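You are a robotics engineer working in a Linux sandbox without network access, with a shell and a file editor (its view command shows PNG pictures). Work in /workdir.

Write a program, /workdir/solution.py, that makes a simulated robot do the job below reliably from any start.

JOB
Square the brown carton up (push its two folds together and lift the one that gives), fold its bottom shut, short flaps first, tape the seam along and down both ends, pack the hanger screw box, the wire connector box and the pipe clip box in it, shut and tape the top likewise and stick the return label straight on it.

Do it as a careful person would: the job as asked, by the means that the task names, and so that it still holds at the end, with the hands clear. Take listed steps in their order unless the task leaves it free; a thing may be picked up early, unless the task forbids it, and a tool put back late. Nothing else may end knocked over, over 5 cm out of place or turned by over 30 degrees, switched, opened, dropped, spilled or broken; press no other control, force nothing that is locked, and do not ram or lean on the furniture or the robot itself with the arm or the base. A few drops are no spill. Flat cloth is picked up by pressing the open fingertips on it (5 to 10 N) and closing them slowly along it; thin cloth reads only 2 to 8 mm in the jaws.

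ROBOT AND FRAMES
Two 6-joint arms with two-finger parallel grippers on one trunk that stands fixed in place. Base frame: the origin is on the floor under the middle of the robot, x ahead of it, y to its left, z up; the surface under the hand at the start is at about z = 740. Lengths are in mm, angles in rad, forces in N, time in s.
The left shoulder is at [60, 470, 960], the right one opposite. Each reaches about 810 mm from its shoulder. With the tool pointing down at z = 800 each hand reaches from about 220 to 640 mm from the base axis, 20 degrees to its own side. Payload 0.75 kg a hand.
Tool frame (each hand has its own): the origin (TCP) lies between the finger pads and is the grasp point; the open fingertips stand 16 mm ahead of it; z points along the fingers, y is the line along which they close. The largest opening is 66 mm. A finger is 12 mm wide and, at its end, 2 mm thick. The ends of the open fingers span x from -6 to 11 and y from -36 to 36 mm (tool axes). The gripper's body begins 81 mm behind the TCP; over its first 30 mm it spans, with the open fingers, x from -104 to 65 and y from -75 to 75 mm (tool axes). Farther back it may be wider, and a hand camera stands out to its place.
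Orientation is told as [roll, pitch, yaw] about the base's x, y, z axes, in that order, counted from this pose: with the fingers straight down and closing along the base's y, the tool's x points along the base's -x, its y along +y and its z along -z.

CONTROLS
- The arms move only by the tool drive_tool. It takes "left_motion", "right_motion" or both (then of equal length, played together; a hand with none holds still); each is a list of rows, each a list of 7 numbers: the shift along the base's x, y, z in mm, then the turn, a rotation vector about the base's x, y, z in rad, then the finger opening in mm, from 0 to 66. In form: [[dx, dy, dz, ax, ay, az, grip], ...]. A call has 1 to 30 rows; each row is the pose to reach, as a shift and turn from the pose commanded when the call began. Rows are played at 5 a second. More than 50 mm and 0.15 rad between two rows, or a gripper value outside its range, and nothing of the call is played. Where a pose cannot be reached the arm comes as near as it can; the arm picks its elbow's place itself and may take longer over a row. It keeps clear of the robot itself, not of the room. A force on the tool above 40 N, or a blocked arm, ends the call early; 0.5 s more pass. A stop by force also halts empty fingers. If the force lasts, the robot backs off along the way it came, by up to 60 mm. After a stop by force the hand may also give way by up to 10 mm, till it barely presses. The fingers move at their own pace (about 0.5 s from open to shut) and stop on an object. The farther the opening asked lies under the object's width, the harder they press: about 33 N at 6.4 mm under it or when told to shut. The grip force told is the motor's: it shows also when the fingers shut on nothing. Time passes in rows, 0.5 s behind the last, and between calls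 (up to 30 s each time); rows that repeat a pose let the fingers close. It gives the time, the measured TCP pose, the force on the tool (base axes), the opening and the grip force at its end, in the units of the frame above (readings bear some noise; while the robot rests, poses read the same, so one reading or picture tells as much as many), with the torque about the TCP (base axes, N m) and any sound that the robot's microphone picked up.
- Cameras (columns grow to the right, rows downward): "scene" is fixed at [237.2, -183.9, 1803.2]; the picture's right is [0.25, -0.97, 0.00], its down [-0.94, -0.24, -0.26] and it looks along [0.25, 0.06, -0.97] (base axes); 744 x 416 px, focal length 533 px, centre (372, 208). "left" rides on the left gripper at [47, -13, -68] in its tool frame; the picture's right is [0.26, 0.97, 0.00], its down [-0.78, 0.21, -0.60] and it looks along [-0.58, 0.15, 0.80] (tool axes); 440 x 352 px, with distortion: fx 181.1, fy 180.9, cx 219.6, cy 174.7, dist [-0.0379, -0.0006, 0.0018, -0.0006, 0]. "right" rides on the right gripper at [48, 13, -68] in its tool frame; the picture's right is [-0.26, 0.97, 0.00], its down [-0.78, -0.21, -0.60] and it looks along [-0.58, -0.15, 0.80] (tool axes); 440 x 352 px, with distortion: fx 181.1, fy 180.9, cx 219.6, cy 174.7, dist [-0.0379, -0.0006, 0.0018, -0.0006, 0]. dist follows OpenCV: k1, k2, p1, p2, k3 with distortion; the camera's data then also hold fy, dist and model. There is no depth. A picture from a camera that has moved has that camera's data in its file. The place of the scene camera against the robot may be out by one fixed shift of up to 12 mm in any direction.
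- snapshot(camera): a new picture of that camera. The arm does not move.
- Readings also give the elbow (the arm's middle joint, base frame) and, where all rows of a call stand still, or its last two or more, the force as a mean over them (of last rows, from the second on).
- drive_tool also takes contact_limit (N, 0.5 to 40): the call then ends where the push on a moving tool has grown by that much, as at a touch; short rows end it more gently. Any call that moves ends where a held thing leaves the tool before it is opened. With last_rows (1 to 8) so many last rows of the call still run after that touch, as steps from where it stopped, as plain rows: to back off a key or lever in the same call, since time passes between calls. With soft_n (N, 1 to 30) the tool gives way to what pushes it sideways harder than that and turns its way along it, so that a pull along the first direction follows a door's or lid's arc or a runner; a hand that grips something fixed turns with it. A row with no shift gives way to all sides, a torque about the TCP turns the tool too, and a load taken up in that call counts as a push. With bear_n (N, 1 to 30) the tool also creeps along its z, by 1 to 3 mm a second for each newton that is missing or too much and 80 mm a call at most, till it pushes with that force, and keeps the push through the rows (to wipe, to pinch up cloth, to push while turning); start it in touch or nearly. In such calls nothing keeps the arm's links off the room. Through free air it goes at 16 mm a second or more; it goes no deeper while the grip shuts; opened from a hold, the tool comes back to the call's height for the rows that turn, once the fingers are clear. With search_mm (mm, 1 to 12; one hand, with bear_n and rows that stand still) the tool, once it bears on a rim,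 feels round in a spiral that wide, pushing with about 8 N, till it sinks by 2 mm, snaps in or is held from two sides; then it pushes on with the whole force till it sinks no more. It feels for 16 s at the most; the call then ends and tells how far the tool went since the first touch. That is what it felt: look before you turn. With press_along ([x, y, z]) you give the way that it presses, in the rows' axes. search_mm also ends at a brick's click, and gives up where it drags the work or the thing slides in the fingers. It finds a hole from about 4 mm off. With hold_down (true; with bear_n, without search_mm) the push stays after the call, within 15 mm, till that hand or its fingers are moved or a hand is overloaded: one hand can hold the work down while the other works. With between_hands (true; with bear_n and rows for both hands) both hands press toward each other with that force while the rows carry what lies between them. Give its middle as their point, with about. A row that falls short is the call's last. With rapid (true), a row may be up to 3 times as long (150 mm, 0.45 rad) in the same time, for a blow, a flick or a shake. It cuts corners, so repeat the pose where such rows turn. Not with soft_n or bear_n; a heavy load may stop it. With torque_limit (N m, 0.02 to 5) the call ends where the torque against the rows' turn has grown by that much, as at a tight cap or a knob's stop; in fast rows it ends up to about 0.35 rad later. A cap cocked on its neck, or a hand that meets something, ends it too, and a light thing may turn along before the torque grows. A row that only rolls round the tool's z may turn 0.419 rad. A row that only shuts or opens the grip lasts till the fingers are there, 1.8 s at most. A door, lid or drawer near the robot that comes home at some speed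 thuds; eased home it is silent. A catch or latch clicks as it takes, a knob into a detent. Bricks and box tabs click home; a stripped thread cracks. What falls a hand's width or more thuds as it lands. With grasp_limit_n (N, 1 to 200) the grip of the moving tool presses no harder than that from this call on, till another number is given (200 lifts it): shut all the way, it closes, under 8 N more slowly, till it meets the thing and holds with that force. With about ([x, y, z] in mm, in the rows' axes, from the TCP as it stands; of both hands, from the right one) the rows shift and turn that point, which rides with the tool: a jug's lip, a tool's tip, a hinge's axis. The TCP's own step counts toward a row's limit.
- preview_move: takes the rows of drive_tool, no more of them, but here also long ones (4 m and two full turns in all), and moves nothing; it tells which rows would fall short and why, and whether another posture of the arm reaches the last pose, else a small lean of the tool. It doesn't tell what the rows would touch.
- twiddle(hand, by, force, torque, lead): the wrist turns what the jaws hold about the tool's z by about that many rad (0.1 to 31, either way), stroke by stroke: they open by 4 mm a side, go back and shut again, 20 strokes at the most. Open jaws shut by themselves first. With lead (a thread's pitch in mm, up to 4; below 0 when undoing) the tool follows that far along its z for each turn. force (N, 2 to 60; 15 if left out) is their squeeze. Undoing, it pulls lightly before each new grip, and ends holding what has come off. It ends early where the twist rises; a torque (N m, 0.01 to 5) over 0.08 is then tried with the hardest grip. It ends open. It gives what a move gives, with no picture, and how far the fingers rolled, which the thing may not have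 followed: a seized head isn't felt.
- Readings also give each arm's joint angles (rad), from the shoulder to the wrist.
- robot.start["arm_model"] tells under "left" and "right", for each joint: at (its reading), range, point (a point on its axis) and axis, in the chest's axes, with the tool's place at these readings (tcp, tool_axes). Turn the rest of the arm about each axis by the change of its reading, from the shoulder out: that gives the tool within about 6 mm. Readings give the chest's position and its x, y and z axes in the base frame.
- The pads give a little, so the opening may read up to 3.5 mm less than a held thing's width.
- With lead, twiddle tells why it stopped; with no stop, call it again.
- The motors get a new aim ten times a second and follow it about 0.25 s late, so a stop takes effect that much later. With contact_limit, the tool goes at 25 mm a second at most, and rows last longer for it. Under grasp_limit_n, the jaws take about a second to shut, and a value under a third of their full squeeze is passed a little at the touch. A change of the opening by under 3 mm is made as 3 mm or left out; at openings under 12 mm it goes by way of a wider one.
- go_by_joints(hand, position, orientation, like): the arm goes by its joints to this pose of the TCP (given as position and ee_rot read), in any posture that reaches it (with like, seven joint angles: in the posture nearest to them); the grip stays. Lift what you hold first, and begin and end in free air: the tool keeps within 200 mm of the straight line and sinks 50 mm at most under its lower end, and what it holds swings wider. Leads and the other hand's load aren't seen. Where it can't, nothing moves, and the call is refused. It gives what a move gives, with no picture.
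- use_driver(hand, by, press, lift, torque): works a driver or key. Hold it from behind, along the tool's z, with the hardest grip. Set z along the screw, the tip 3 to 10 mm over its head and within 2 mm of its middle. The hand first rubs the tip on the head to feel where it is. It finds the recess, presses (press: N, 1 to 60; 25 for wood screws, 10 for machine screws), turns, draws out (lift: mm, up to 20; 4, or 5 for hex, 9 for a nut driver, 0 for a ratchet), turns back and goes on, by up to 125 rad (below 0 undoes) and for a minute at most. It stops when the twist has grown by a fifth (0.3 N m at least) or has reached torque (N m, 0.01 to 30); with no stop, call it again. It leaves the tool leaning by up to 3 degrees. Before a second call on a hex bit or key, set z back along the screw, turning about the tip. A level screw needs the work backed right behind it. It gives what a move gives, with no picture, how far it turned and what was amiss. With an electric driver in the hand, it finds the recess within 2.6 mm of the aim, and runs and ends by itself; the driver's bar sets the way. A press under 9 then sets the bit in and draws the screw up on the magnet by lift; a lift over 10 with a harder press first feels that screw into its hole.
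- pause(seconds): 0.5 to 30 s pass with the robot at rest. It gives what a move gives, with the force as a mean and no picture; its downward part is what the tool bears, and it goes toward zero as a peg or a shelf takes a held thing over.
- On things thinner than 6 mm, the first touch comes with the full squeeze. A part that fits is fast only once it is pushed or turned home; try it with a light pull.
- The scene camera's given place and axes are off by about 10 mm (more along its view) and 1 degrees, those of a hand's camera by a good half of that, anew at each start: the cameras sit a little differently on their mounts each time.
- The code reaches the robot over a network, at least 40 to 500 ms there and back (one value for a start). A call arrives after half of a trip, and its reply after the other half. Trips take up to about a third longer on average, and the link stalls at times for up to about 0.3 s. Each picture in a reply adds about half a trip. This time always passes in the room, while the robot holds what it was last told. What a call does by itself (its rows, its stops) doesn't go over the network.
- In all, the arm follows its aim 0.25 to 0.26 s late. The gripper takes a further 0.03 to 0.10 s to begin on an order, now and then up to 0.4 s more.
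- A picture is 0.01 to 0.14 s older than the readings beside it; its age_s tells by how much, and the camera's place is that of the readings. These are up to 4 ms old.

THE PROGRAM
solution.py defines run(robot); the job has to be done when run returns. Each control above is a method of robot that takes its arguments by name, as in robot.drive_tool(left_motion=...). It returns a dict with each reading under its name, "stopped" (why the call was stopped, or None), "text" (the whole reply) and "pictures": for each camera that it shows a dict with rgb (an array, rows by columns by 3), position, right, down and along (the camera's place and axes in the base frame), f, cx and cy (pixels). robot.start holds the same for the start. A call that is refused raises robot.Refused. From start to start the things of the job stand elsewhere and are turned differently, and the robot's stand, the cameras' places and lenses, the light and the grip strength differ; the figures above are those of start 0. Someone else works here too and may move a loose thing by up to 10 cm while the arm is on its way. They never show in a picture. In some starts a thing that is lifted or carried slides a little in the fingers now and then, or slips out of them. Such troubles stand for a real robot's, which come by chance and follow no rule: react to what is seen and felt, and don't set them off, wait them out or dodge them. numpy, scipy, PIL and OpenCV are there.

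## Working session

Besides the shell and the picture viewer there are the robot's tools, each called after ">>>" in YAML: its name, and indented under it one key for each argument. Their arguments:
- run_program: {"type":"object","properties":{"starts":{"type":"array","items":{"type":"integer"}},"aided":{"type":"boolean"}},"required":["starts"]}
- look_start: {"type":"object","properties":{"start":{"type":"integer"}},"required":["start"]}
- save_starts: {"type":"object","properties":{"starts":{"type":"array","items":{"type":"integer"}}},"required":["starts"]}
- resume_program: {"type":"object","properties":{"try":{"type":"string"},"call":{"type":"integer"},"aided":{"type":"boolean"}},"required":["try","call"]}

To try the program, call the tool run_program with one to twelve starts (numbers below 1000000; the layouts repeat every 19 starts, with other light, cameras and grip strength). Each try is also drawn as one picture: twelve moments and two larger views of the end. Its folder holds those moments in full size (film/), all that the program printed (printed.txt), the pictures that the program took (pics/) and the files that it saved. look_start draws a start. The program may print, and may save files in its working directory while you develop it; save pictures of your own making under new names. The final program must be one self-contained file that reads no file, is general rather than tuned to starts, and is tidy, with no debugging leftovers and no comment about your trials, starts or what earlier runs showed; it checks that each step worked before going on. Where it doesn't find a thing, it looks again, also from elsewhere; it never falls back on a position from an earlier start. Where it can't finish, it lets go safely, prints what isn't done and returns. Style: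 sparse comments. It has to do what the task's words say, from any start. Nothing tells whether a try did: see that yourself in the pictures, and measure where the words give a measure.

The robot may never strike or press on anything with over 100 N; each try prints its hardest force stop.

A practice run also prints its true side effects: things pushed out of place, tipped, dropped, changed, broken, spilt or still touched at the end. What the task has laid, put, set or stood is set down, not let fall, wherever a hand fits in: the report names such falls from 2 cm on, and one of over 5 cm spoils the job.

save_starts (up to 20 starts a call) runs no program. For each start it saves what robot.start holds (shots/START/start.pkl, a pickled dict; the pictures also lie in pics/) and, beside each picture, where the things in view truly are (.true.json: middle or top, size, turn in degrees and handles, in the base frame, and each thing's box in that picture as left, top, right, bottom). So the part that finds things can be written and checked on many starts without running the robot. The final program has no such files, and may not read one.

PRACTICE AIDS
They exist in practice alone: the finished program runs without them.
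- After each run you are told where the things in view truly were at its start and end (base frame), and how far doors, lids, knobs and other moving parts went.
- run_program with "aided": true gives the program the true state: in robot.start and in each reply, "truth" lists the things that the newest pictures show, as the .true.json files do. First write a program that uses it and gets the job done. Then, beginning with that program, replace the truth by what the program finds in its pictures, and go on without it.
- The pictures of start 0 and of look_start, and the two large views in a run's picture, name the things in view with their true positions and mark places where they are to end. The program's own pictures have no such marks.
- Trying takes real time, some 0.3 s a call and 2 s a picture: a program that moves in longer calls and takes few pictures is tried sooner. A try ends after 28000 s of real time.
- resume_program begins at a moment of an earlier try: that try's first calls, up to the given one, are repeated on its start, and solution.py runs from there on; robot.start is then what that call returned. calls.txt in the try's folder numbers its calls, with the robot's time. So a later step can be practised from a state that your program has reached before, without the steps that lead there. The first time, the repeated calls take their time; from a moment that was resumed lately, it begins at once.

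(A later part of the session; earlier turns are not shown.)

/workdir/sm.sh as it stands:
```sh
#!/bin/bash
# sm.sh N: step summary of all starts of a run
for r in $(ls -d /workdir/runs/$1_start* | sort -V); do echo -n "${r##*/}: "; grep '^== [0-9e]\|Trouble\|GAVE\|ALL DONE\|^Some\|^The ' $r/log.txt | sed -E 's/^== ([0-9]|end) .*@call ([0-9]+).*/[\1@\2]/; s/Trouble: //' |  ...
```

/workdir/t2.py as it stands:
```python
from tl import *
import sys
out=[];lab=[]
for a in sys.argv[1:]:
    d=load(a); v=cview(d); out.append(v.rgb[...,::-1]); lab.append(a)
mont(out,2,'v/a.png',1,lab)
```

>>> run_program:
  starts: [60,61,64,63,66,65,71,73,72,75,57,62]
  aided: true

```text
start 60: the program ran to its end; ended at 358 s after 180 calls; force stops 0; side effects: none; picture: runs/128_start60/film.png
truly, at the start (base frame, mm): hanger screw box middle [370.0, 111.0, 760.0], turned -33.0 degrees; brown carton inside top [516.0, -328.0, 828.0], turned -84.0 degrees; wire connector box middle [438.0, -18.0, 760.0], turned 97.0 degrees; pipe clip box middle [412.0, -131.0, 758.0], turned -9.0 degrees; return label middle [615.0, -61.0, 815.0], turned -94.0 degrees; brown carton back bottom flap middle [484.0, -502.0, 752.0], turned to 0.0 degrees (shut 90.0, open 0.0); brown carton front bottom flap middle [467.0, -333.0, 742.0], turned to 0.0 degrees (shut 90.0, open 0.0); brown carton left bottom flap middle [467.0, -297.0, 749.0], turned to 0.0 degrees (shut 90.0, open 0.0); brown carton back wall middle [578.0, -492.0, 752.0], turned to 178.0 degrees (shut 90.0, open 0.0); brown carton left wall middle [557.0, -288.0, 749.0], turned to 2.0 degrees (shut 90.0, open 0.0); brown carton back top flap middle [671.0, -483.0, 752.0], turned to 0.0 degrees (shut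 90.0, open 0.0); brown carton front top flap middle [654.0, -314.0, 742.0], turned to 0.0 degrees (shut 90.0, open 0.0); brown carton left top flap middle [646.0, -279.0, 749.0], turned to 0.0 degrees (shut 90.0, open 0.0); red tape gun middle [528.0, -786.0, 769.0], turned 19.0 degrees
truly, at the end (base frame, mm): brown carton middle [314.0, -58.0, 876.0], turned -93.0 degrees; hanger screw box middle [524.0, 251.0, 760.0], turned 0.0 degrees; brown carton inside top [400.0, -63.0, 921.0], turned -93.0 degrees; wire connector box middle [405.0, 255.0, 760.0], turned -178.0 degrees; pipe clip box middle [543.0, 160.0, 758.0], turned 90.0 degrees; return label middle [615.0, -61.0, 815.0], turned -94.0 degrees; brown carton right bottom flap middle [393.0, -181.0, 966.0], turned to 0.0 degrees (shut 90.0, open 0.0); brown carton left bottom flap middle [407.0, 63.0, 966.0], turned to -0.3 degrees (shut 90.0, open 0.0)
truly, parts that move: brown carton back bottom flap turns from 90 (shut) to 0 (open) degrees: 0 at the start, 0 to 0.2 on the way, 0.2 at the end; brown carton front bottom flap turns from 90 (shut) to 0 (open) degrees: 0 at the start, 0 to 0.4 on the way, 0.2 at the end; brown carton left bottom flap turns from 90 (shut) to 0 (open) degrees: 0 at the start, -0.3 to 0 on the way, -0.3 at the end; brown carton back wall turns from 90 (shut) to 0 (open) degrees: 178 at the start, 45 to 178 on the way, 87.8 at the end; brown carton left wall turns from 90 (shut) to 0 (open) degrees: 2 at the start, 2 to 135 on the way, 92.2 at the end; brown carton back top flap turns from 90 (shut) to 0 (open) degrees: 0 at the start, -1.6 to 0.3 on the way, -0.4 at the end; brown carton front top flap turns from 90 (shut) to 0 (open) degrees: 0 at the start, 0 to 0.2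 on the way, 0.2 at the end; brown carton left top flap turns from 90 (shut) to 0 (open) degrees: 0 at the start, -0.3 to 0 on the way, -0.3 at the end

start 61: the program ran to its end; ended at 309 s after 171 calls; force stops 0; side effects: none; picture: runs/128_start61/film.png
truly, at the start (base frame, mm): brown carton middle [452.0, -375.0, 742.0], turned -93.0 degrees; hanger screw box middle [348.0, 64.0, 760.0], turned 90.0 degrees; brown carton inside top [408.0, -372.0, 828.0], turned -93.0 degrees; wire connector box middle [610.0, -177.0, 760.0], turned 15.0 degrees; pipe clip box middle [464.0, -52.0, 758.0], turned -113.0 degrees; return label middle [587.0, -34.0, 815.0], turned -81.0 degrees; brown carton left bottom flap middle [364.0, -335.0, 749.0], turned to 0.0 degrees (shut 90.0, open 0.0); brown carton front bottom flap middle [358.0, -369.0, 742.0], turned to 0.0 degrees (shut 90.0, open 0.0); brown carton back bottom flap middle [348.0, -539.0, 752.0], turned to 0.0 degrees (shut 90.0, open 0.0); brown carton left wall middle [454.0, -340.0, 749.0], turned to 2.0 degrees (shut 90.0, open 0.0); label feeder middle [612.0, -30.0, 777.0], turned -81.0 degrees; brown carton back wall middle [442.0, -545.0, 752.0], turned to 178.0 degrees (shut 90.0, open 0.0); brown carton left top flap middle [544.0, -345.0, 749.0], turned to 0.0 degrees (shut 90.0, open 0.0); brown carton front top flap middle [546.0, -381.0, 742.0], turned to 0.0 degrees (shut 90.0, open 0.0); brown carton back top flap middle [536.0, -550.0, 752.0], turned to 0.0 degrees (shut 90.0, open 0.0)
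truly, at the end (base frame, mm): brown carton middle [307.0, -63.0, 876.0], turned -91.0 degrees; hanger screw box middle [545.0, 261.0, 760.0], turned 180.0 degrees; brown carton inside top [394.0, -64.0, 921.0], turned -91.0 degrees; wire connector box middle [321.0, 245.0, 760.0], turned 90.0 degrees; pipe clip box middle [425.0, 267.0, 758.0], turned 2.0 degrees; return label middle [587.0, -34.0, 815.0], turned -81.0 degrees; brown carton right bottom flap middle [393.0, -186.0, 966.0], turned to -0.0 degrees (shut 90.0, open 0.0); brown carton left bottom flap middle [396.0, 57.0, 966.0], turned to -0.1 degrees (shut 90.0, open 0.0)
truly, parts that move: brown carton left bottom flap turns from 90 (shut) to 0 (open) degrees: 0 at the start, -0.1 to 0 on the way, -0.1 at the end; brown carton front bottom flap turns from 90 (shut) to 0 (open) degrees: 0 at the start, 0 to 0 on the way, 0 at the end; brown carton back bottom flap turns from 90 (shut) to 0 (open) degrees: 0 at the start, 0 to 0.1 on the way, 0.1 at the end; brown carton left wall turns from 90 (shut) to 0 (open) degrees: 2 at the start, 2 to 135 on the way, 89.4 at the end; brown carton back wall turns from 90 (shut) to 0 (open) degrees: 178 at the start, 45 to 178 on the way, 90.6 at the end; brown carton left top flap turns from 90 (shut) to 0 (open) degrees: 0 at the start, -0.1 to 0 on the way, -0.1 at the end; brown carton front top flap turns from 90 (shut) to 0 (open) degrees: 0 at the start, 0 to 0.2 on the way, 0.1 at the end; brown carton back top flap turns from 90 (shut) to 0 (open) degrees: 0 at the start, 0 to 1 on the way, 1 at the end

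start 64: the program ran to its end; ended at 477 s after 239 calls; force stops 0; side effects: none; picture: runs/128_start64/film.png
truly, at the start (base frame, mm): brown carton middle [490.0, -387.0, 742.0], turned -72.0 degrees; hanger screw box middle [321.0, -33.0, 760.0], turned 163.0 degrees; brown carton inside top [448.0, -401.0, 828.0], turned -72.0 degrees; wire connector box middle [477.0, 54.0, 760.0], turned 143.0 degrees; pipe clip box middle [315.0, -216.0, 758.0], turned 151.0 degrees; return label middle [558.0, -148.0, 815.0], turned -107.0 degrees; brown carton left bottom flap middle [394.0, -382.0, 749.0], turned to 0.0 degrees (shut 90.0, open 0.0); brown carton front bottom flap middle [401.0, -416.0, 742.0], turned to 0.0 degrees (shut 90.0, open 0.0); brown carton left wall middle [479.0, -353.0, 749.0], turned to 2.0 degrees (shut 90.0, open 0.0); brown carton back bottom flap middle [455.0, -578.0, 752.0], turned to 0.0 degrees (shut 90.0, open 0.0); brown carton back wall middle [544.0, -548.0, 752.0], turned to 178.0 degrees (shut 90.0, open 0.0); brown carton left top flap middle [564.0, -325.0, 749.0], turned to 0.0 degrees (shut 90.0, open 0.0); brown carton front top flap middle [579.0, -357.0, 742.0], turned to 0.0 degrees (shut 90.0, open 0.0); label feeder middle [583.0, -156.0, 777.0], turned -107.0 degrees; brown carton back top flap middle [633.0, -518.0, 752.0], turned to 0.0 degrees (shut 90.0, open 0.0); red tape gun middle [521.0, -769.0, 769.0], turned 16.0 degrees
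truly, at the end (base frame, mm): brown carton middle [267.0, -60.0, 876.0], turned -91.0 degrees; hanger screw box middle [366.0, 211.0, 760.0], turned 180.0 degrees; brown carton inside top [354.0, -61.0, 921.0], turned -91.0 degrees; wire connector box middle [482.0, 211.0, 760.0], turned -179.0 degrees; pipe clip box middle [590.0, 208.0, 758.0], turned 0.0 degrees; return label middle [558.0, -148.0, 815.0], turned -107.0 degrees; brown carton right bottom flap middle [352.0, -183.0, 966.0], turned to -0.0 degrees (shut 90.0, open 0.0); brown carton left bottom flap middle [355.0, 61.0, 966.0], turned to -0.1 degrees (shut 90.0, open 0.0)
truly, parts that move: brown carton left bottom flap turns from 90 (shut) to 0 (open) degrees: 0 at the start, -0.1 to 0 on the way, -0.1 at the end; brown carton front bottom flap turns from 90 (shut) to 0 (open) degrees: 0 at the start, 0 to 0.4 on the way, 0.1 at the end; brown carton left wall turns from 90 (shut) to 0 (open) degrees: 2 at the start, 2 to 135 on the way, 89.7 at the end; brown carton back bottom flap turns from 90 (shut) to 0 (open) degrees: 0 at the start, 0 to 0.2 on the way, 0.2 at the end; brown carton back wall turns from 90 (shut) to 0 (open) degrees: 178 at the start, 45 to 178 on the way, 90.3 at the end; brown carton left top flap turns from 90 (shut) to 0 (open) degrees: 0 at the start, -0.1 to 0 on the way, -0.1 at the end; brown carton front top flap turns from 90 (shut) to 0 (open) degrees: 0 at the start, 0 to 0.4 on the way, 0.4 at the end; brown carton back top flap turns from 90 (shut) to 0 (open) degrees: 0 at the start, -0.1 to 1.1 on the way, 0.6 at the end

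start 63: the program ran to its end; ended at 556 s after 278 calls; force stops 1, the hardest at 40 N; side effects: rt carton front bottom is still touched; picture: runs/128_start63/film.png
truly, at the start (base frame, mm): brown carton middle [380.0, -304.0, 742.0], turned -82.0 degrees; hanger screw box middle [245.0, -114.0, 760.0], turned 113.0 degrees; brown carton inside top [336.0, -310.0, 828.0], turned -82.0 degrees; wire connector box middle [346.0, -65.0, 760.0], turned -73.0 degrees; pipe clip box middle [414.0, 110.0, 758.0], turned -59.0 degrees; return label middle [526.0, -131.0, 815.0], turned -62.0 degrees; brown carton left bottom flap middle [287.0, -281.0, 749.0], turned to 0.0 degrees (shut 90.0, open 0.0); brown carton back wall middle [403.0, -472.0, 752.0], turned to 178.0 degrees (shut 90.0, open 0.0); brown carton left wall middle [376.0, -269.0, 749.0], turned to 2.0 degrees (shut 90.0, open 0.0); brown carton back bottom flap middle [310.0, -484.0, 752.0], turned to 0.0 degrees (shut 90.0, open 0.0); label feeder middle [548.0, -118.0, 777.0], turned -62.0 degrees; brown carton back top flap middle [496.0, -460.0, 752.0], turned to 0.0 degrees (shut 90.0, open 0.0); brown carton front bottom flap middle [287.0, -316.0, 742.0], turned to 0.0 degrees (shut 90.0, open 0.0); brown carton left top flap middle [465.0, -257.0, 749.0], turned to 0.0 degrees (shut 90.0, open 0.0); brown carton front top flap middle [473.0, -291.0, 742.0], turned to 0.0 degrees (shut 90.0, open 0.0); red tape gun middle [439.0, -676.0, 769.0], turned 13.0 degrees
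truly, at the end (base frame, mm): brown carton middle [259.0, 41.0, 799.0], turned -101.0 degrees; hanger screw box middle [445.0, 277.0, 760.0], turned 176.0 degrees; wire connector box middle [263.0, 260.0, 760.0], turned 1.0 degrees; pipe clip box middle [550.0, 215.0, 758.0], turned -89.0 degrees; return label middle [526.0, -131.0, 815.0], turned -62.0 degrees; brown carton left bottom flap middle [233.0, 179.0, 903.0], turned to 1.3 degrees (shut 90.0, open 0.0); red tape gun middle [442.0, -763.0, 769.0], turned 14.0 degrees; brown carton back bottom flap middle [240.0, 63.0, 994.0], turned to 0.4 degrees (shut 90.0, open 0.0)
truly, parts that move: brown carton left bottom flap turns from 90 (shut) to 0 (open) degrees: 0 at the start, 0 to 10.2 on the way, 1.3 at the end; brown carton back wall turns from 90 (shut) to 0 (open) degrees: 178 at the start, 45 to 178 on the way, 89.3 at the end; brown carton left wall turns from 90 (shut) to 0 (open) degrees: 2 at the start, 2 to 135 on the way, 90.7 at the end; brown carton back bottom flap turns from 90 (shut) to 0 (open) degrees: 0 at the start, 0 to 0.4 on the way, 0.4 at the end; brown carton back top flap turns from 90 (shut) to 0 (open) degrees: 0 at the start, 0 to 1.8 on the way, 0.1 at the end; brown carton front bottom flap turns from 90 (shut) to 0 (open) degrees: 0 at the start, 0 to 5.2 on the way, 1.3 at the end; brown carton left top flap turns from 90 (shut) to 0 (open) degrees: 0 at the start, -0.1 to 17.8 on the way, 4.3 at the end; brown carton front top flap turns from 90 (shut) to 0 (open) degrees: 0 at the start, 0 to 2.7 on the way, 1.6 at the end

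start 66: the program ran to its end; ended at 251 s after 138 calls; force stops 0; side effects: none; picture: runs/128_start66/film.png
truly, at the start (base frame, mm): brown carton middle [460.0, -228.0, 742.0], turned -86.0 degrees; hanger screw box middle [366.0, 9.0, 760.0], turned 63.0 degrees; brown carton inside top [416.0, -232.0, 828.0], turned -86.0 degrees; wire connector box middle [389.0, 156.0, 760.0], turned 180.0 degrees; pipe clip box middle [484.0, -45.0, 758.0], turned -179.0 degrees; return label middle [559.0, 74.0, 815.0], turned -88.0 degrees; brown carton left bottom flap middle [368.0, -200.0, 749.0], turned to 0.0 degrees (shut 90.0, open 0.0); brown carton front bottom flap middle [366.0, -235.0, 742.0], turned to 0.0 degrees (shut 90.0, open 0.0); brown carton left wall middle [457.0, -193.0, 749.0], turned to 2.0 degrees (shut 90.0, open 0.0); label feeder middle [585.0, 75.0, 777.0], turned -88.0 degrees; brown carton back bottom flap middle [379.0, -405.0, 752.0], turned to 0.0 degrees (shut 90.0, open 0.0); brown carton left top flap middle [547.0, -187.0, 749.0], turned to 0.0 degrees (shut 90.0, open 0.0); brown carton back wall middle [473.0, -398.0, 752.0], turned to 178.0 degrees (shut 90.0, open 0.0); brown carton front top flap middle [554.0, -221.0, 742.0], turned to 0.0 degrees (shut 90.0, open 0.0); brown carton back top flap middle [566.0, -391.0, 752.0], turned to 0.0 degrees (shut 90.0, open 0.0)
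truly, at the end (base frame, mm): brown carton middle [299.0, -62.0, 876.0], turned -90.0 degrees; hanger screw box middle [529.0, 225.0, 760.0], turned 179.0 degrees; brown carton inside top [386.0, -62.0, 921.0], turned -90.0 degrees; wire connector box middle [512.0, 330.0, 760.0], turned 179.0 degrees; pipe clip box middle [413.0, 361.0, 758.0], turned -1.0 degrees; return label middle [559.0, 74.0, 815.0], turned -88.0 degrees; brown carton right bottom flap middle [385.0, -185.0, 966.0], turned to -0.0 degrees (shut 90.0, open 0.0); brown carton left bottom flap middle [386.0, 58.0, 966.0], turned to -0.1 degrees (shut 90.0, open 0.0)
truly, parts that move: brown carton left bottom flap turns from 90 (shut) to 0 (open) degrees: 0 at the start, -0.1 to 0 on the way, -0.1 at the end; brown carton front bottom flap turns from 90 (shut) to 0 (open) degrees: 0 at the start, 0 to 1.3 on the way, 0.8 at the end; brown carton left wall turns from 90 (shut) to 0 (open) degrees: 2 at the start, 2 to 135 on the way, 89.1 at the end; brown carton back bottom flap turns from 90 (shut) to 0 (open) degrees: 0 at the start, 0 to 0.1 on the way, 0.1 at the end; brown carton left top flap turns from 90 (shut) to 0 (open) degrees: 0 at the start, -0.1 to 0 on the way, -0.1 at the end; brown carton back wall turns from 90 (shut) to 0 (open) degrees: 178 at the start, 45 to 178 on the way, 90.9 at the end; brown carton front top flap turns from 90 (shut) to 0 (open) degrees: 0 at the start, 0 to 0 on the way, 0 at the end; brown carton back top flap turns from 90 (shut) to 0 (open) degrees: 0 at the start, 0 to 1.1 on the way, 1.1 at the end

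start 65: the program ran to its end; ended at 337 s after 193 calls; force stops 0; side effects: none; picture: runs/128_start65/film.png
truly, at the start (base frame, mm): brown carton middle [448.0, -309.0, 742.0], turned -79.0 degrees; hanger screw box middle [378.0, 168.0, 760.0], turned -101.0 degrees; brown carton inside top [405.0, -318.0, 828.0], turned -79.0 degrees; wire connector box middle [445.0, 16.0, 760.0], turned -90.0 degrees; pipe clip box middle [391.0, -130.0, 758.0], turned -4.0 degrees; return label middle [531.0, -9.0, 815.0], turned -96.0 degrees; brown carton left bottom flap middle [353.0, -292.0, 749.0], turned to 0.0 degrees (shut 90.0, open 0.0); brown carton front bottom flap middle [357.0, -327.0, 742.0], turned to 0.0 degrees (shut 90.0, open 0.0); brown carton left wall middle [442.0, -274.0, 749.0], turned to 2.0 degrees (shut 90.0, open 0.0); label feeder middle [557.0, -12.0, 777.0], turned -96.0 degrees; brown carton left top flap middle [530.0, -256.0, 749.0], turned to 0.0 degrees (shut 90.0, open 0.0); brown carton front top flap middle [540.0, -290.0, 742.0], turned to 0.0 degrees (shut 90.0, open 0.0); brown carton back bottom flap middle [390.0, -494.0, 752.0], turned to 0.0 degrees (shut 90.0, open 0.0); brown carton back wall middle [482.0, -475.0, 752.0], turned to 178.0 degrees (shut 90.0, open 0.0); brown carton back top flap middle [574.0, -457.0, 752.0], turned to 0.0 degrees (shut 90.0, open 0.0)
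truly, at the end (base frame, mm): brown carton middle [281.0, -66.0, 871.0], turned -86.0 degrees; hanger screw box middle [518.0, 308.0, 760.0], turned -1.0 degrees; brown carton inside top [366.0, -59.0, 918.0], turned -86.0 degrees; wire connector box middle [492.0, 218.0, 760.0], turned -90.0 degrees; pipe clip box middle [402.0, 308.0, 758.0], turned -180.0 degrees; return label middle [531.0, -9.0, 815.0], turned -96.0 degrees; brown carton right bottom flap middle [374.0, -188.0, 964.0], turned to -0.0 degrees (shut 90.0, open 0.0); brown carton left bottom flap middle [356.0, 55.0, 963.0], turned to -0.1 degrees (shut 90.0, open 0.0); brown carton right wall middle [377.0, -188.0, 874.0], turned to 85.1 degrees (shut 90.0, open 0.0); red tape gun middle [527.0, -723.0, 769.0], turned 23.0 degrees
truly, parts that move: brown carton left bottom flap turns from 90 (shut) to 0 (open) degrees: 0 at the start, -0.1 to 0 on the way, -0.1 at the end; brown carton front bottom flap turns from 90 (shut) to 0 (open) degrees: 0 at the start, -0.2 to 0 on the way, -0.2 at the end; brown carton left wall turns from 90 (shut) to 0 (open) degrees: 2 at the start, 2 to 135 on the way, 85.1 at the end; brown carton left top flap turns from 90 (shut) to 0 (open) degrees: 0 at the start, -0.1 to 0 on the way, -0.1 at the end; brown carton front top flap turns from 90 (shut) to 0 (open) degrees: 0 at the start, 0 to 0.4 on the way, 0.3 at the end; brown carton back bottom flap turns from 90 (shut) to 0 (open) degrees: 0 at the start, 0 to 0.1 on the way, 0.1 at the end; brown carton back wall turns from 90 (shut) to 0 (open) degrees: 178 at the start, 45 to 178 on the way, 94.9 at the end; brown carton back top flap turns from 90 (shut) to 0 (open) degrees: 0 at the start, 0 to 1.5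 on the way, 1.5 at the end

start 71: the program ran to its end; ended at 325 s after 170 calls; force stops 0; side effects: none; picture: runs/128_start71/film.png
truly, at the start (base frame, mm): hanger screw box middle [351.0, 96.0, 760.0], turned -93.0 degrees; brown carton inside top [406.0, -250.0, 828.0], turned -104.0 degrees; wire connector box middle [475.0, 209.0, 760.0], turned 83.0 degrees; pipe clip box middle [372.0, -27.0, 758.0], turned -175.0 degrees; return label middle [509.0, -2.0, 815.0], turned -59.0 degrees; brown carton back wall middle [406.0, -426.0, 752.0], turned to 178.0 degrees (shut 90.0, open 0.0); brown carton back top flap middle [497.0, -449.0, 752.0], turned to 0.0 degrees (shut 90.0, open 0.0); brown carton front top flap middle [540.0, -285.0, 742.0], turned to 0.0 degrees (shut 90.0, open 0.0); brown carton left wall middle [458.0, -228.0, 749.0], turned to 2.0 degrees (shut 90.0, open 0.0); brown carton left top flap middle [545.0, -250.0, 749.0], turned to 0.0 degrees (shut 90.0, open 0.0); brown carton back bottom flap middle [316.0, -403.0, 752.0], turned to 0.0 degrees (shut 90.0, open 0.0); brown carton front bottom flap middle [358.0, -238.0, 742.0], turned to 0.0 degrees (shut 90.0, open 0.0); brown carton left bottom flap middle [370.0, -205.0, 749.0], turned to 0.0 degrees (shut 90.0, open 0.0); label feeder middle [531.0, 11.0, 777.0], turned -59.0 degrees; red tape gun middle [480.0, -647.0, 769.0], turned -3.0 degrees; leaflet middle [860.0, -263.0, 873.0], turned -101.0 degrees
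truly, at the end (base frame, mm): brown carton middle [269.0, -155.0, 872.0], turned -94.0 degrees; hanger screw box middle [464.0, 331.0, 760.0], turned 1.0 degrees; brown carton inside top [355.0, -161.0, 919.0], turned -94.0 degrees; wire connector box middle [475.0, 209.0, 760.0], turned 83.0 degrees; pipe clip box middle [582.0, 330.0, 758.0], turned -179.0 degrees; return label middle [509.0, -2.0, 815.0], turned -59.0 degrees; brown carton right bottom flap middle [346.0, -279.0, 964.0], turned to -0.0 degrees (shut 90.0, open 0.0); brown carton right wall middle [349.0, -279.0, 874.0], turned to 92.2 degrees (shut 90.0, open 0.0); brown carton right top flap middle [351.0, -279.0, 784.0], turned to -0.0 degrees (shut 90.0, open 0.0); brown carton front bottom flap middle [267.0, -155.0, 966.0], turned to 0.0 degrees (shut 90.0, open 0.0); red tape gun middle [474.0, -746.0, 769.0], turned -2.0 degrees
truly, parts that move: brown carton back wall turns from 90 (shut) to 0 (open) degrees: 178 at the start, 45 to 178 on the way, 87.8 at the end; brown carton back top flap turns from 90 (shut) to 0 (open) degrees: 0 at the start, 0 to 0.7 on the way, 0.6 at the end; brown carton front top flap turns from 90 (shut) to 0 (open) degrees: 0 at the start, 0 to 0.3 on the way, 0 at the end; brown carton left wall turns from 90 (shut) to 0 (open) degrees: 2 at the start, 2 to 135 on the way, 92.2 at the end; brown carton left top flap turns from 90 (shut) to 0 (open) degrees: 0 at the start, -0.1 to 1.5 on the way, 0.6 at the end; brown carton back bottom flap turns from 90 (shut) to 0 (open) degrees: 0 at the start, 0 to 0.1 on the way, 0.1 at the end; brown carton front bottom flap turns from 90 (shut) to 0 (open) degrees: 0 at the start, 0 to 0.1 on the way, 0 at the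 end; brown carton left bottom flap turns from 90 (shut) to 0 (open) degrees: 0 at the start, -0.1 to 0 on the way, -0.1 at the end

start 73: the program ran to its end; ended at 400 s after 180 calls; force stops 0; side effects: none; picture: runs/128_start73/film.png
truly, at the start (base frame, mm): brown carton middle [420.0, -265.0, 742.0], turned -90.0 degrees; hanger screw box middle [275.0, -30.0, 760.0], turned 95.0 degrees; brown carton inside top [375.0, -265.0, 828.0], turned -90.0 degrees; wire connector box middle [435.0, 76.0, 760.0], turned -72.0 degrees; pipe clip box middle [405.0, -83.0, 758.0], turned -132.0 degrees; return label middle [520.0, -20.0, 815.0], turned -90.0 degrees; brown carton front bottom flap middle [326.0, -265.0, 742.0], turned to 0.0 degrees (shut 90.0, open 0.0); brown carton left bottom flap middle [330.0, -230.0, 749.0], turned to 0.0 degrees (shut 90.0, open 0.0); brown carton left wall middle [420.0, -230.0, 749.0], turned to 2.0 degrees (shut 90.0, open 0.0); brown carton back bottom flap middle [326.0, -435.0, 752.0], turned to 0.0 degrees (shut 90.0, open 0.0); brown carton back wall middle [420.0, -435.0, 752.0], turned to 178.0 degrees (shut 90.0, open 0.0); brown carton left top flap middle [510.0, -230.0, 749.0], turned to 0.0 degrees (shut 90.0, open 0.0); brown carton front top flap middle [514.0, -265.0, 742.0], turned to 0.0 degrees (shut 90.0, open 0.0); brown carton back top flap middle [514.0, -435.0, 752.0], turned to 0.0 degrees (shut 90.0, open 0.0); label feeder middle [546.0, -20.0, 777.0], turned -90.0 degrees
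truly, at the end (base frame, mm): brown carton middle [257.0, -65.0, 876.0], turned -91.0 degrees; hanger screw box middle [587.0, 307.0, 760.0], turned 180.0 degrees; brown carton inside top [344.0, -66.0, 921.0], turned -91.0 degrees; wire connector box middle [469.0, 310.0, 760.0], turned 0.0 degrees; pipe clip box middle [494.0, 206.0, 758.0], turned -1.0 degrees; return label middle [520.0, -20.0, 815.0], turned -90.0 degrees; brown carton right bottom flap middle [342.0, -186.0, 966.0], turned to 1.5 degrees (shut 90.0, open 0.0); red tape gun middle [440.0, -787.0, 769.0], turned 12.0 degrees; brown carton left bottom flap middle [346.0, 56.0, 966.0], turned to -0.2 degrees (shut 90.0, open 0.0)
truly, parts that move: brown carton front bottom flap turns from 90 (shut) to 0 (open) degrees: 0 at the start, 0 to 0.2 on the way, 0.1 at the end; brown carton left bottom flap turns from 90 (shut) to 0 (open) degrees: 0 at the start, -0.2 to 0 on the way, -0.2 at the end; brown carton left wall turns from 90 (shut) to 0 (open) degrees: 2 at the start, 2 to 135 on the way, 90.5 at the end; brown carton back bottom flap turns from 90 (shut) to 0 (open) degrees: 0 at the start, 0 to 0.2 on the way, 0.2 at the end; brown carton back wall turns from 90 (shut) to 0 (open) degrees: 178 at the start, 45 to 178 on the way, 89.5 at the end; brown carton left top flap turns from 90 (shut) to 0 (open) degrees: 0 at the start, -0.2 to 0 on the way, -0.2 at the end; brown carton front top flap turns from 90 (shut) to 0 (open) degrees: 0 at the start, 0 to 1.4 on the way, 0.5 at the end; brown carton back top flap turns from 90 (shut) to 0 (open) degrees: 0 at the start, 0 to 1.1 on the way, 1.1 at the end

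start 72: the program ran to its end; ended at 266 s after 150 calls; force stops 0; side effects: none; picture: runs/128_start72/film.png
truly, at the start (base frame, mm): brown carton middle [418.0, -254.0, 742.0], turned -66.0 degrees; hanger screw box middle [344.0, 67.0, 760.0], turned -82.0 degrees; brown carton inside top [377.0, -272.0, 828.0], turned -66.0 degrees; wire connector box middle [493.0, 138.0, 760.0], turned 22.0 degrees; pipe clip box middle [452.0, -35.0, 758.0], turned -3.0 degrees; return label middle [641.0, -62.0, 815.0], turned -112.0 degrees; brown carton left bottom flap middle [322.0, -259.0, 749.0], turned to 0.0 degrees (shut 90.0, open 0.0); brown carton front bottom flap middle [333.0, -292.0, 742.0], turned to 0.0 degrees (shut 90.0, open 0.0); brown carton left wall middle [404.0, -222.0, 749.0], turned to 2.0 degrees (shut 90.0, open 0.0); brown carton back bottom flap middle [402.0, -447.0, 752.0], turned to 0.0 degrees (shut 90.0, open 0.0); brown carton back wall middle [488.0, -409.0, 752.0], turned to 178.0 degrees (shut 90.0, open 0.0); brown carton left top flap middle [486.0, -185.0, 749.0], turned to 0.0 degrees (shut 90.0, open 0.0); brown carton front top flap middle [504.0, -215.0, 742.0], turned to 0.0 degrees (shut 90.0, open 0.0); brown carton back top flap middle [574.0, -370.0, 752.0], turned to 0.0 degrees (shut 90.0, open 0.0); label feeder middle [665.0, -71.0, 777.0], turned -112.0 degrees
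truly, at the end (base frame, mm): brown carton middle [311.0, -65.0, 876.0], turned -87.0 degrees; hanger screw box middle [411.0, 310.0, 760.0], turned 0.0 degrees; brown carton inside top [398.0, -60.0, 921.0], turned -87.0 degrees; wire connector box middle [527.0, 309.0, 760.0], turned 0.0 degrees; pipe clip box middle [559.0, 218.0, 758.0], turned -89.0 degrees; return label middle [641.0, -62.0, 815.0], turned -112.0 degrees; brown carton right bottom flap middle [405.0, -188.0, 966.0], turned to 0.0 degrees (shut 90.0, open 0.0); red tape gun middle [545.0, -638.0, 769.0], turned 27.0 degrees; brown carton left bottom flap middle [391.0, 56.0, 966.0], turned to -0.3 degrees (shut 90.0, open 0.0)
truly, parts that move: brown carton left bottom flap turns from 90 (shut) to 0 (open) degrees: 0 at the start, -0.3 to 0 on the way, -0.3 at the end; brown carton front bottom flap turns from 90 (shut) to 0 (open) degrees: 0 at the start, 0 to 0.3 on the way, 0.1 at the end; brown carton left wall turns from 90 (shut) to 0 (open) degrees: 2 at the start, 2 to 135 on the way, 85.6 at the end; brown carton back bottom flap turns from 90 (shut) to 0 (open) degrees: 0 at the start, 0 to 0.1 on the way, 0.1 at the end; brown carton back wall turns from 90 (shut) to 0 (open) degrees: 178 at the start, 45 to 178 on the way, 94.4 at the end; brown carton left top flap turns from 90 (shut) to 0 (open) degrees: 0 at the start, -0.2 to 0 on the way, -0.2 at the end; brown carton front top flap turns from 90 (shut) to 0 (open) degrees: 0 at the start, 0 to 0.1 on the way, 0.1 at the end; brown carton back top flap turns from 90 (shut) to 0 (open) degrees: 0 at the start, 0 to 1.2 on the way, 1.2 at the end

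start 75: the program ran to its end; ended at 287 s after 149 calls; force stops 0; side effects: none; picture: runs/128_start75/film.png
truly, at the start (base frame, mm): hanger screw box middle [390.0, 158.0, 760.0], turned 5.0 degrees; brown carton inside top [475.0, -165.0, 828.0], turned -90.0 degrees; wire connector box middle [500.0, 140.0, 760.0], turned -94.0 degrees; pipe clip box middle [460.0, 22.0, 758.0], turned -2.0 degrees; return label middle [620.0, 80.0, 815.0], turned -90.0 degrees; brown carton front bottom flap middle [426.0, -165.0, 742.0], turned to 0.0 degrees (shut 90.0, open 0.0); brown carton back bottom flap middle [426.0, -335.0, 752.0], turned to 0.0 degrees (shut 90.0, open 0.0); brown carton left bottom flap middle [430.0, -130.0, 749.0], turned to 0.0 degrees (shut 90.0, open 0.0); brown carton back wall middle [520.0, -335.0, 752.0], turned to 178.0 degrees (shut 90.0, open 0.0); brown carton left wall middle [520.0, -130.0, 749.0], turned to 2.0 degrees (shut 90.0, open 0.0); brown carton front top flap middle [614.0, -165.0, 742.0], turned to 0.0 degrees (shut 90.0, open 0.0); brown carton left top flap middle [610.0, -130.0, 749.0], turned to 0.0 degrees (shut 90.0, open 0.0); brown carton back top flap middle [614.0, -335.0, 752.0], turned to 0.0 degrees (shut 90.0, open 0.0)
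truly, at the end (base frame, mm): brown carton middle [345.0, -44.0, 876.0], turned -89.0 degrees; hanger screw box middle [472.0, 393.0, 760.0], turned 0.0 degrees; brown carton inside top [432.0, -42.0, 921.0], turned -89.0 degrees; wire connector box middle [548.0, 285.0, 760.0], turned -1.0 degrees; pipe clip box middle [592.0, 392.0, 758.0], turned 0.0 degrees; return label middle [620.0, 80.0, 815.0], turned -90.0 degrees; brown carton left bottom flap middle [430.0, 77.0, 966.0], turned to -0.2 degrees (shut 90.0, open 0.0); red tape gun middle [544.0, -596.0, 769.0], turned 10.0 degrees
truly, parts that move: brown carton front bottom flap turns from 90 (shut) to 0 (open) degrees: 0 at the start, -0.2 to 0 on the way, -0.2 at the end; brown carton back bottom flap turns from 90 (shut) to 0 (open) degrees: 0 at the start, 0 to 0.1 on the way, 0.1 at the end; brown carton left bottom flap turns from 90 (shut) to 0 (open) degrees: 0 at the start, -0.2 to 0 on the way, -0.2 at the end; brown carton back wall turns from 90 (shut) to 0 (open) degrees: 178 at the start, 45 to 178 on the way, 91.9 at the end; brown carton left wall turns from 90 (shut) to 0 (open) degrees: 2 at the start, 2 to 135 on the way, 88.1 at the end; brown carton front top flap turns from 90 (shut) to 0 (open) degrees: 0 at the start, 0 to 1.1 on the way, 1.1 at the end; brown carton left top flap turns from 90 (shut) to 0 (open) degrees: 0 at the start, -0.2 to 0 on the way, -0.2 at the end; brown carton back top flap turns from 90 (shut) to 0 (open) degrees: 0 at the start, 0 to 0.5 on the way, 0.5 at the end

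start 57: the program ran to its end; ended at 276 s after 146 calls; force stops 0; side effects: none; picture: runs/128_start57/film.png
truly, at the start (base frame, mm): hanger screw box middle [381.0, 138.0, 760.0], turned -74.0 degrees; brown carton inside top [468.0, -283.0, 828.0], turned -90.0 degrees; wire connector box middle [427.0, -35.0, 760.0], turned -73.0 degrees; pipe clip box middle [330.0, -58.0, 758.0], turned -64.0 degrees; return label middle [630.0, -71.0, 815.0], turned -107.0 degrees; brown carton left bottom flap middle [423.0, -248.0, 749.0], turned to 0.0 degrees (shut 90.0, open 0.0); brown carton front bottom flap middle [419.0, -283.0, 742.0], turned to 0.0 degrees (shut 90.0, open 0.0); brown carton left wall middle [513.0, -248.0, 749.0], turned to 2.0 degrees (shut 90.0, open 0.0); brown carton back bottom flap middle [419.0, -453.0, 752.0], turned to 0.0 degrees (shut 90.0, open 0.0); brown carton left top flap middle [603.0, -248.0, 749.0], turned to 0.0 degrees (shut 90.0, open 0.0); brown carton back wall middle [513.0, -453.0, 752.0], turned to 178.0 degrees (shut 90.0, open 0.0); brown carton front top flap middle [607.0, -283.0, 742.0], turned to 0.0 degrees (shut 90.0, open 0.0); label feeder middle [655.0, -78.0, 777.0], turned -107.0 degrees; brown carton back top flap middle [606.0, -453.0, 752.0], turned to 0.0 degrees (shut 90.0, open 0.0)
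truly, at the end (base frame, mm): brown carton middle [308.0, -58.0, 876.0], turned -92.0 degrees; hanger screw box middle [525.0, 314.0, 760.0], turned 0.0 degrees; brown carton inside top [395.0, -61.0, 921.0], turned -92.0 degrees; wire connector box middle [408.0, 314.0, 760.0], turned 0.0 degrees; pipe clip box middle [559.0, 208.0, 758.0], turned -90.0 degrees; return label middle [630.0, -71.0, 815.0], turned -107.0 degrees; brown carton right bottom flap middle [391.0, -182.0, 966.0], turned to -0.0 degrees (shut 90.0, open 0.0); brown carton left bottom flap middle [399.0, 62.0, 966.0], turned to -0.1 degrees (shut 90.0, open 0.0); red tape gun middle [528.0, -695.0, 769.0], turned 9.0 degrees
truly, parts that move: brown carton left bottom flap turns from 90 (shut) to 0 (open) degrees: 0 at the start, -0.1 to 0 on the way, -0.1 at the end; brown carton front bottom flap turns from 90 (shut) to 0 (open) degrees: 0 at the start, 0 to 0.1 on the way, 0 at the end; brown carton left wall turns from 90 (shut) to 0 (open) degrees: 2 at the start, 2 to 135 on the way, 90.9 at the end; brown carton back bottom flap turns from 90 (shut) to 0 (open) degrees: 0 at the start, 0 to 0.1 on the way, 0.1 at the end; brown carton left top flap turns from 90 (shut) to 0 (open) degrees: 0 at the start, -0.1 to 0 on the way, -0.1 at the end; brown carton back wall turns from 90 (shut) to 0 (open) degrees: 178 at the start, 45 to 178 on the way, 89.1 at the end; brown carton front top flap turns from 90 (shut) to 0 (open) degrees: 0 at the start, 0 to 0.3 on the way, 0.2 at the end; brown carton back top flap turns from 90 (shut) to 0 (open) degrees: 0 at the start, 0 to 1.2 on the way, 1.2 at the end

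start 62: the program ran to its end; ended at 291 s after 156 calls; force stops 0; side effects: none; picture: runs/128_start62/film.png
truly, at the start (base frame, mm): brown carton middle [520.0, -165.0, 742.0], turned -90.0 degrees; hanger screw box middle [398.0, 162.0, 760.0], turned 84.0 degrees; brown carton inside top [475.0, -165.0, 828.0], turned -90.0 degrees; wire connector box middle [503.0, 227.0, 760.0], turned -74.0 degrees; pipe clip box middle [512.0, 92.0, 758.0], turned 139.0 degrees; return label middle [620.0, 80.0, 815.0], turned -90.0 degrees; brown carton left bottom flap middle [430.0, -130.0, 749.0], turned to 0.0 degrees (shut 90.0, open 0.0); brown carton front bottom flap middle [426.0, -165.0, 742.0], turned to 0.0 degrees (shut 90.0, open 0.0); brown carton left wall middle [520.0, -130.0, 749.0], turned to 2.0 degrees (shut 90.0, open 0.0); label feeder middle [646.0, 80.0, 777.0], turned -90.0 degrees; brown carton back bottom flap middle [426.0, -335.0, 752.0], turned to 0.0 degrees (shut 90.0, open 0.0); brown carton left top flap middle [610.0, -130.0, 749.0], turned to 0.0 degrees (shut 90.0, open 0.0); brown carton back wall middle [520.0, -335.0, 752.0], turned to 178.0 degrees (shut 90.0, open 0.0); brown carton front top flap middle [614.0, -165.0, 742.0], turned to 0.0 degrees (shut 90.0, open 0.0)
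truly, at the end (base frame, mm): brown carton middle [345.0, -39.0, 876.0], turned -87.0 degrees; hanger screw box middle [468.0, 395.0, 760.0], turned -179.0 degrees; brown carton inside top [431.0, -34.0, 921.0], turned -87.0 degrees; wire connector box middle [503.0, 227.0, 760.0], turned -74.0 degrees; pipe clip box middle [576.0, 319.0, 758.0], turned -180.0 degrees; return label middle [620.0, 80.0, 815.0], turned -90.0 degrees; brown carton left bottom flap middle [426.0, 82.0, 966.0], turned to -0.1 degrees (shut 90.0, open 0.0); red tape gun middle [544.0, -596.0, 769.0], turned 10.0 degrees
truly, parts that move: brown carton left bottom flap turns from 90 (shut) to 0 (open) degrees: 0 at the start, -0.1 to 0 on the way, -0.1 at the end; brown carton front bottom flap turns from 90 (shut) to 0 (open) degrees: 0 at the start, 0 to 0 on the way, -0 at the end; brown carton left wall turns from 90 (shut) to 0 (open) degrees: 2 at the start, 2 to 135 on the way, 86.1 at the end; brown carton back bottom flap turns from 90 (shut) to 0 (open) degrees: 0 at the start, 0 to 0.1 on the way, 0.1 at the end; brown carton left top flap turns from 90 (shut) to 0 (open) degrees: 0 at the start, -0.1 to 0 on the way, -0.1 at the end; brown carton back wall turns from 90 (shut) to 0 (open) degrees: 178 at the start, 45 to 178 on the way, 93.9 at the end; brown carton front top flap turns from 90 (shut) to 0 (open) degrees: 0 at the start, 0 to 0.2 on the way, 0.2 at the end; brown carton right bottom flap turns from 90 (shut) to 0 (open) degrees: -0 at the start, -0 to -0 on the way, -0 at the end
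```

```bash
cd /workdir && ./sm.sh 128 | grep -v '\[1@[0-9]*\] ALL'; awk '/^lifting/{f=1} f' runs/128_start63/log.txt | cut -c1-200 | head -22; grep -h '^base' runs/128_*/log.txt | sort | uniq -c
```

```text
128_start63: [0@0] an arm was stopped on its way. [1@143] the carton slipped from the hands. the carton is not where it stood. the carton is not where it stood. the carton is not where it stood. the carton is not where it stood. the carton is not where it stood. GAVE UP [end@278] 








lifting (301,-361,847) (332,-277,847) 687.7 6.7
base {'left': (240, False), 'right': (120, False)}
#220 L(313,-184,868) lag(44,17,25) F(-7,11,6) g60 R(292,-537,875) lag(-19,19,-6) F(2,-2,3) g60
#221 L(315,-188,835) lag(1,-5,12) F(-7,12,8) g60 R(288,-529,848) lag(-3,-2,-0) F(-2,1,5) g60
#222 L(316,-193,846) lag(0,-3,13) F(-7,13,9) g60 R(286,-530,845) lag(-2,-3,1) F(-0,1,4) g60
#223 L(315,-211,847) lag(-1,-6,12) F(-9,16,7) g60 R(285,-513,841) lag(1,0,5) F(3,-5,-6) g60
#224 L(313,-216,847) lag(1,-0,12) F(-10,16,7) g60 R(287,-505,841) lag(-0,-8,5) F(3,-6,-8) g60 bear10 {'left hand out of reach, approached as far as the arm can': 'row 2 (row 2: joint 2 at its end (1 i
#225 L(313,-216,847) lag(-0,0,0) F(-4,9,4) g60 R(287,-502,842) lag(-1,-4,-1) F(4,-6,-8) g60 bear10 {'left hand out of reach, approached as far as the arm can': 'row 1 (row 1: joint 2 at its end (1 is 
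#226 L(314,-216,847) lag(-0,0,0) F(-9,18,7) g60 R(290,-499,842) lag(-2,-2,-0) F(4,-7,-9) g60 bear10 {'left hand out of reach, approached as far as the arm can': 'row 1 (row 1: joint 2 at its end (1 is
#227 L(316,-216,847) lag(-2,-0,-0) F(-10,21,9) g60 R(290,-499,842) lag(-1,-0,-0) F(4,-10,-8) g60 bear10 {'left hand out of reach, approached as far as the arm can': 'row 1 (row 1: joint 2 at its end (
span 251.5 [array([129.8,   2.5,  -0.1]), array([-121.7,    1.5,   -4.6])]
#228 L(356,-132,847) lag(-13,-4,25) F(11,-4,-13) g61 R(326,-412,867) lag(-10,-4,5) F(1,-15,-8) g60 bear10
#229 L(337,-22,998) lag(3,36,-10) F(-9,17,8) g58 R(331,-224,995) lag(-24,-40,-12) F(-9,-14,8) g58 bear10
#230 L(340,-22,1001) lag(6,36,-14) F(-4,11,10) g58 R(334,-224,998) lag(-24,-40,-11) F(-6,-10,12) g58 bear10
Trouble: the carton slipped from the hands.

#231 L(334,-8,989) lag(7,10,21) F(8,-8,-4) g60 R(324,-238,1000) lag(7,-11,9) F(7,1,-4) g60
#232 L(281,459,1080) lag(-24,-12,-5) F(7,-1,4) g60 R(251,-559,1079) lag(29,-31,25) F(3,-1,-2) g60
  lying (308,-110,744) 81 ang 89 [93.5] err ?
lifting (291,-110,847) (313,18,847) 429.9 11.6
base {'left': (240, False), 'right': (120, False)}
#236 L(316,61,869) lag(40,21,23) F(-5,5,5) g60 R(263,-285,874) lag(-24,20,2) F(-4,-0,1) g60
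     10 base {'left': (240, False), 'right': (120, False)}
      3 base {'left': (300, False), 'right': (120, False)}
```

```bash
cd /workdir && ls runs/128_start63/film runs/128_start63/p | tr '\n' ' '; awk '/^== 1/{f=1} /^lifting/{f=0} f' runs/128_start63/log.txt | grep -v '^#\|^     ' | cut -c1-100 | tail -22; grep -n '22[7-9]\|23[01]' runs/128_start63/calls.txt | head -8 | cut -c1-160
```

```text
runs/128_start63/film: 00_0s.png 01_46s.png 02_98s.png 03_165s.png 04_230s.png 05_305s.png 06_337s.png 07_379s.png 08_442s.png 09_508s.png 10_534s.png 11_556s.png  runs/128_start63/p: 0002_scene.pkl 0002_scene.png 0003_left.pkl 0003_left.png 0004_right.pkl 0004_right.png 0006_left.pkl 0006_left.png 0007_right.pkl 0007_right.png 0009_left.pkl 0009_left.png 0010_right.pkl 0010_right.png 0012_left.pkl 0012_left.png 0013_right.pkl 0013_right.png 0015_left.pkl 0015_left.png 0016_right.pkl 0016_right.png 0018_left.pkl 0018_left.png 0019_right.pkl 0019_right.png 0021_scene.pkl 0021_scene.png 0023_left.pkl 0023_left.png 0025_scene.pkl 0025_scene.png 0026_scene.pkl 0026_scene.png 0028_right.pkl 0028_right.png 0031_left.pkl 0031_left.png 0034_right.pkl 0034_right.png 0037_right.pkl 0037_right.png 0040_left.pkl 0040_left.png 0043_left.pkl 0043_left.png 0046_left.pkl 0046_left.png 0049_right.pkl 0049_right.png 0052_left.pkl 0052_left.png 0055_right.pkl 0055_right.png 0058_left.pkl 0058_left.png 0071_left.pkl 0071_left.png 0086_left.pkl 0086_left.png 0106_scene.pkl 0106_scene.png 0107_scene.pkl 0107_scene.png 0108_scene.pkl 0108_scene.png 0110_left.pkl 0110_left.png 0113_right.pkl 0113_right.png 0116_right.pkl 0116_right.png 0125_right.pkl 0125_right.png 0127_right.pkl 0127_right.png 0130_left.pkl 0130_left.png 0144_scene.pkl 0144_scene.png 0146_scene.pkl 0146_scene.png 0150_scene.pkl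 0150_scene.png 0152_scene.pkl 0152_scene.png 0154_scene.pkl 0154_scene.png 0158_scene.pkl 0158_scene.png 0160_scene.pkl 0160_scene.png 0164_scene.pkl 0164_scene.png 0166_scene.pkl 0166_scene.png 0170_scene.pkl 0170_scene.png 0172_scene.pkl 0172_scene.png 0177_scene.pkl 0177_scene.png 0179_scene.pkl 0179_scene.png 0183_scene.pkl 0183_scene.png 0187_scene.pkl 0187_scene.png 0219_scene.pkl 0219_scene.png 0235_scene.pkl 0235_scene.png 0247_scene.pkl 0247_scene.png 0254_scene.pkl 0254_scene.png 0259_scene.pkl 0259_scene.png 0264_scene.pkl 0264_scene.png 0269_scene.pkl 0269_scene.png 0274_scene.pkl 0274_scene.png flat [28412, 4160, 3938]
  lying (379,-304,744) 96 ang 3 [2.0] err (-2,0,-2)
  lying (374,-306,744) 95 ang 3 [2.0] err (-2,1,-0)
  lying (366,-311,744) 92 ang 4 [2.0] err (-1,-1,0)
  lying (363,-309,744) 90 ang 4 [2.0] err (-2,1,-2)
DRAG -196 (368,-307,744) 90
  lying (362,-305,744) 89 ang 4 [2.0] err (-2,1,-1)
flat [24201, 3967, 4090, 4090]
  lying (362,-305,744) 89 ang 5 [2.0] err ?
  lying (342,-314,744) 89 ang 6 [2.0] err (-2,2,-1)
  lying (333,-332,744) 89 ang 6 [2.0] err (-1,2,-0)
DRAG -10 (330,-330,0) 89.1
  lying (327,-340,744) 88 ang 5 [2.0] err (-2,2,-0)
flat [4366, 5476, 4240]
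  lying (331,-340,744) 87 ang 5 [2.0] err (2,2,-1)
  lying (330,-343,744) 86 ang 5 [2.0] err (0,1,-3)
  lying (335,-342,744) 89 ang 3 [2.0] err (2,0,-2)
DRAG -196 (330,-340,744) 90
  lying (332,-338,744) 90 ang 3 [2.0] err (-2,1,-1)
flat [4271, 4497, 4400, 4400]
  lying (333,-337,744) 90 ang 4 [2.0] err (-1,2,-1)
  lying (318,-361,744) 85 ang 89 [94.0] err ?
104:104 228.9 s drive_tool
105:105 230.0 s go_by_joints
106:106 230.3 s snapshot
227:227 458.2 s drive_tool
228:228 462.8 s drive_tool
229:229 469.6 s drive_tool
230:230 470.7 s drive_tool
231:231 471.9 s drive_tool
```

```bash
cd /workdir && python3 t2.py 128_start63/0144 128_start63/0219 128_start63/0235 128_start63/0247
```

```text
(no output)
```

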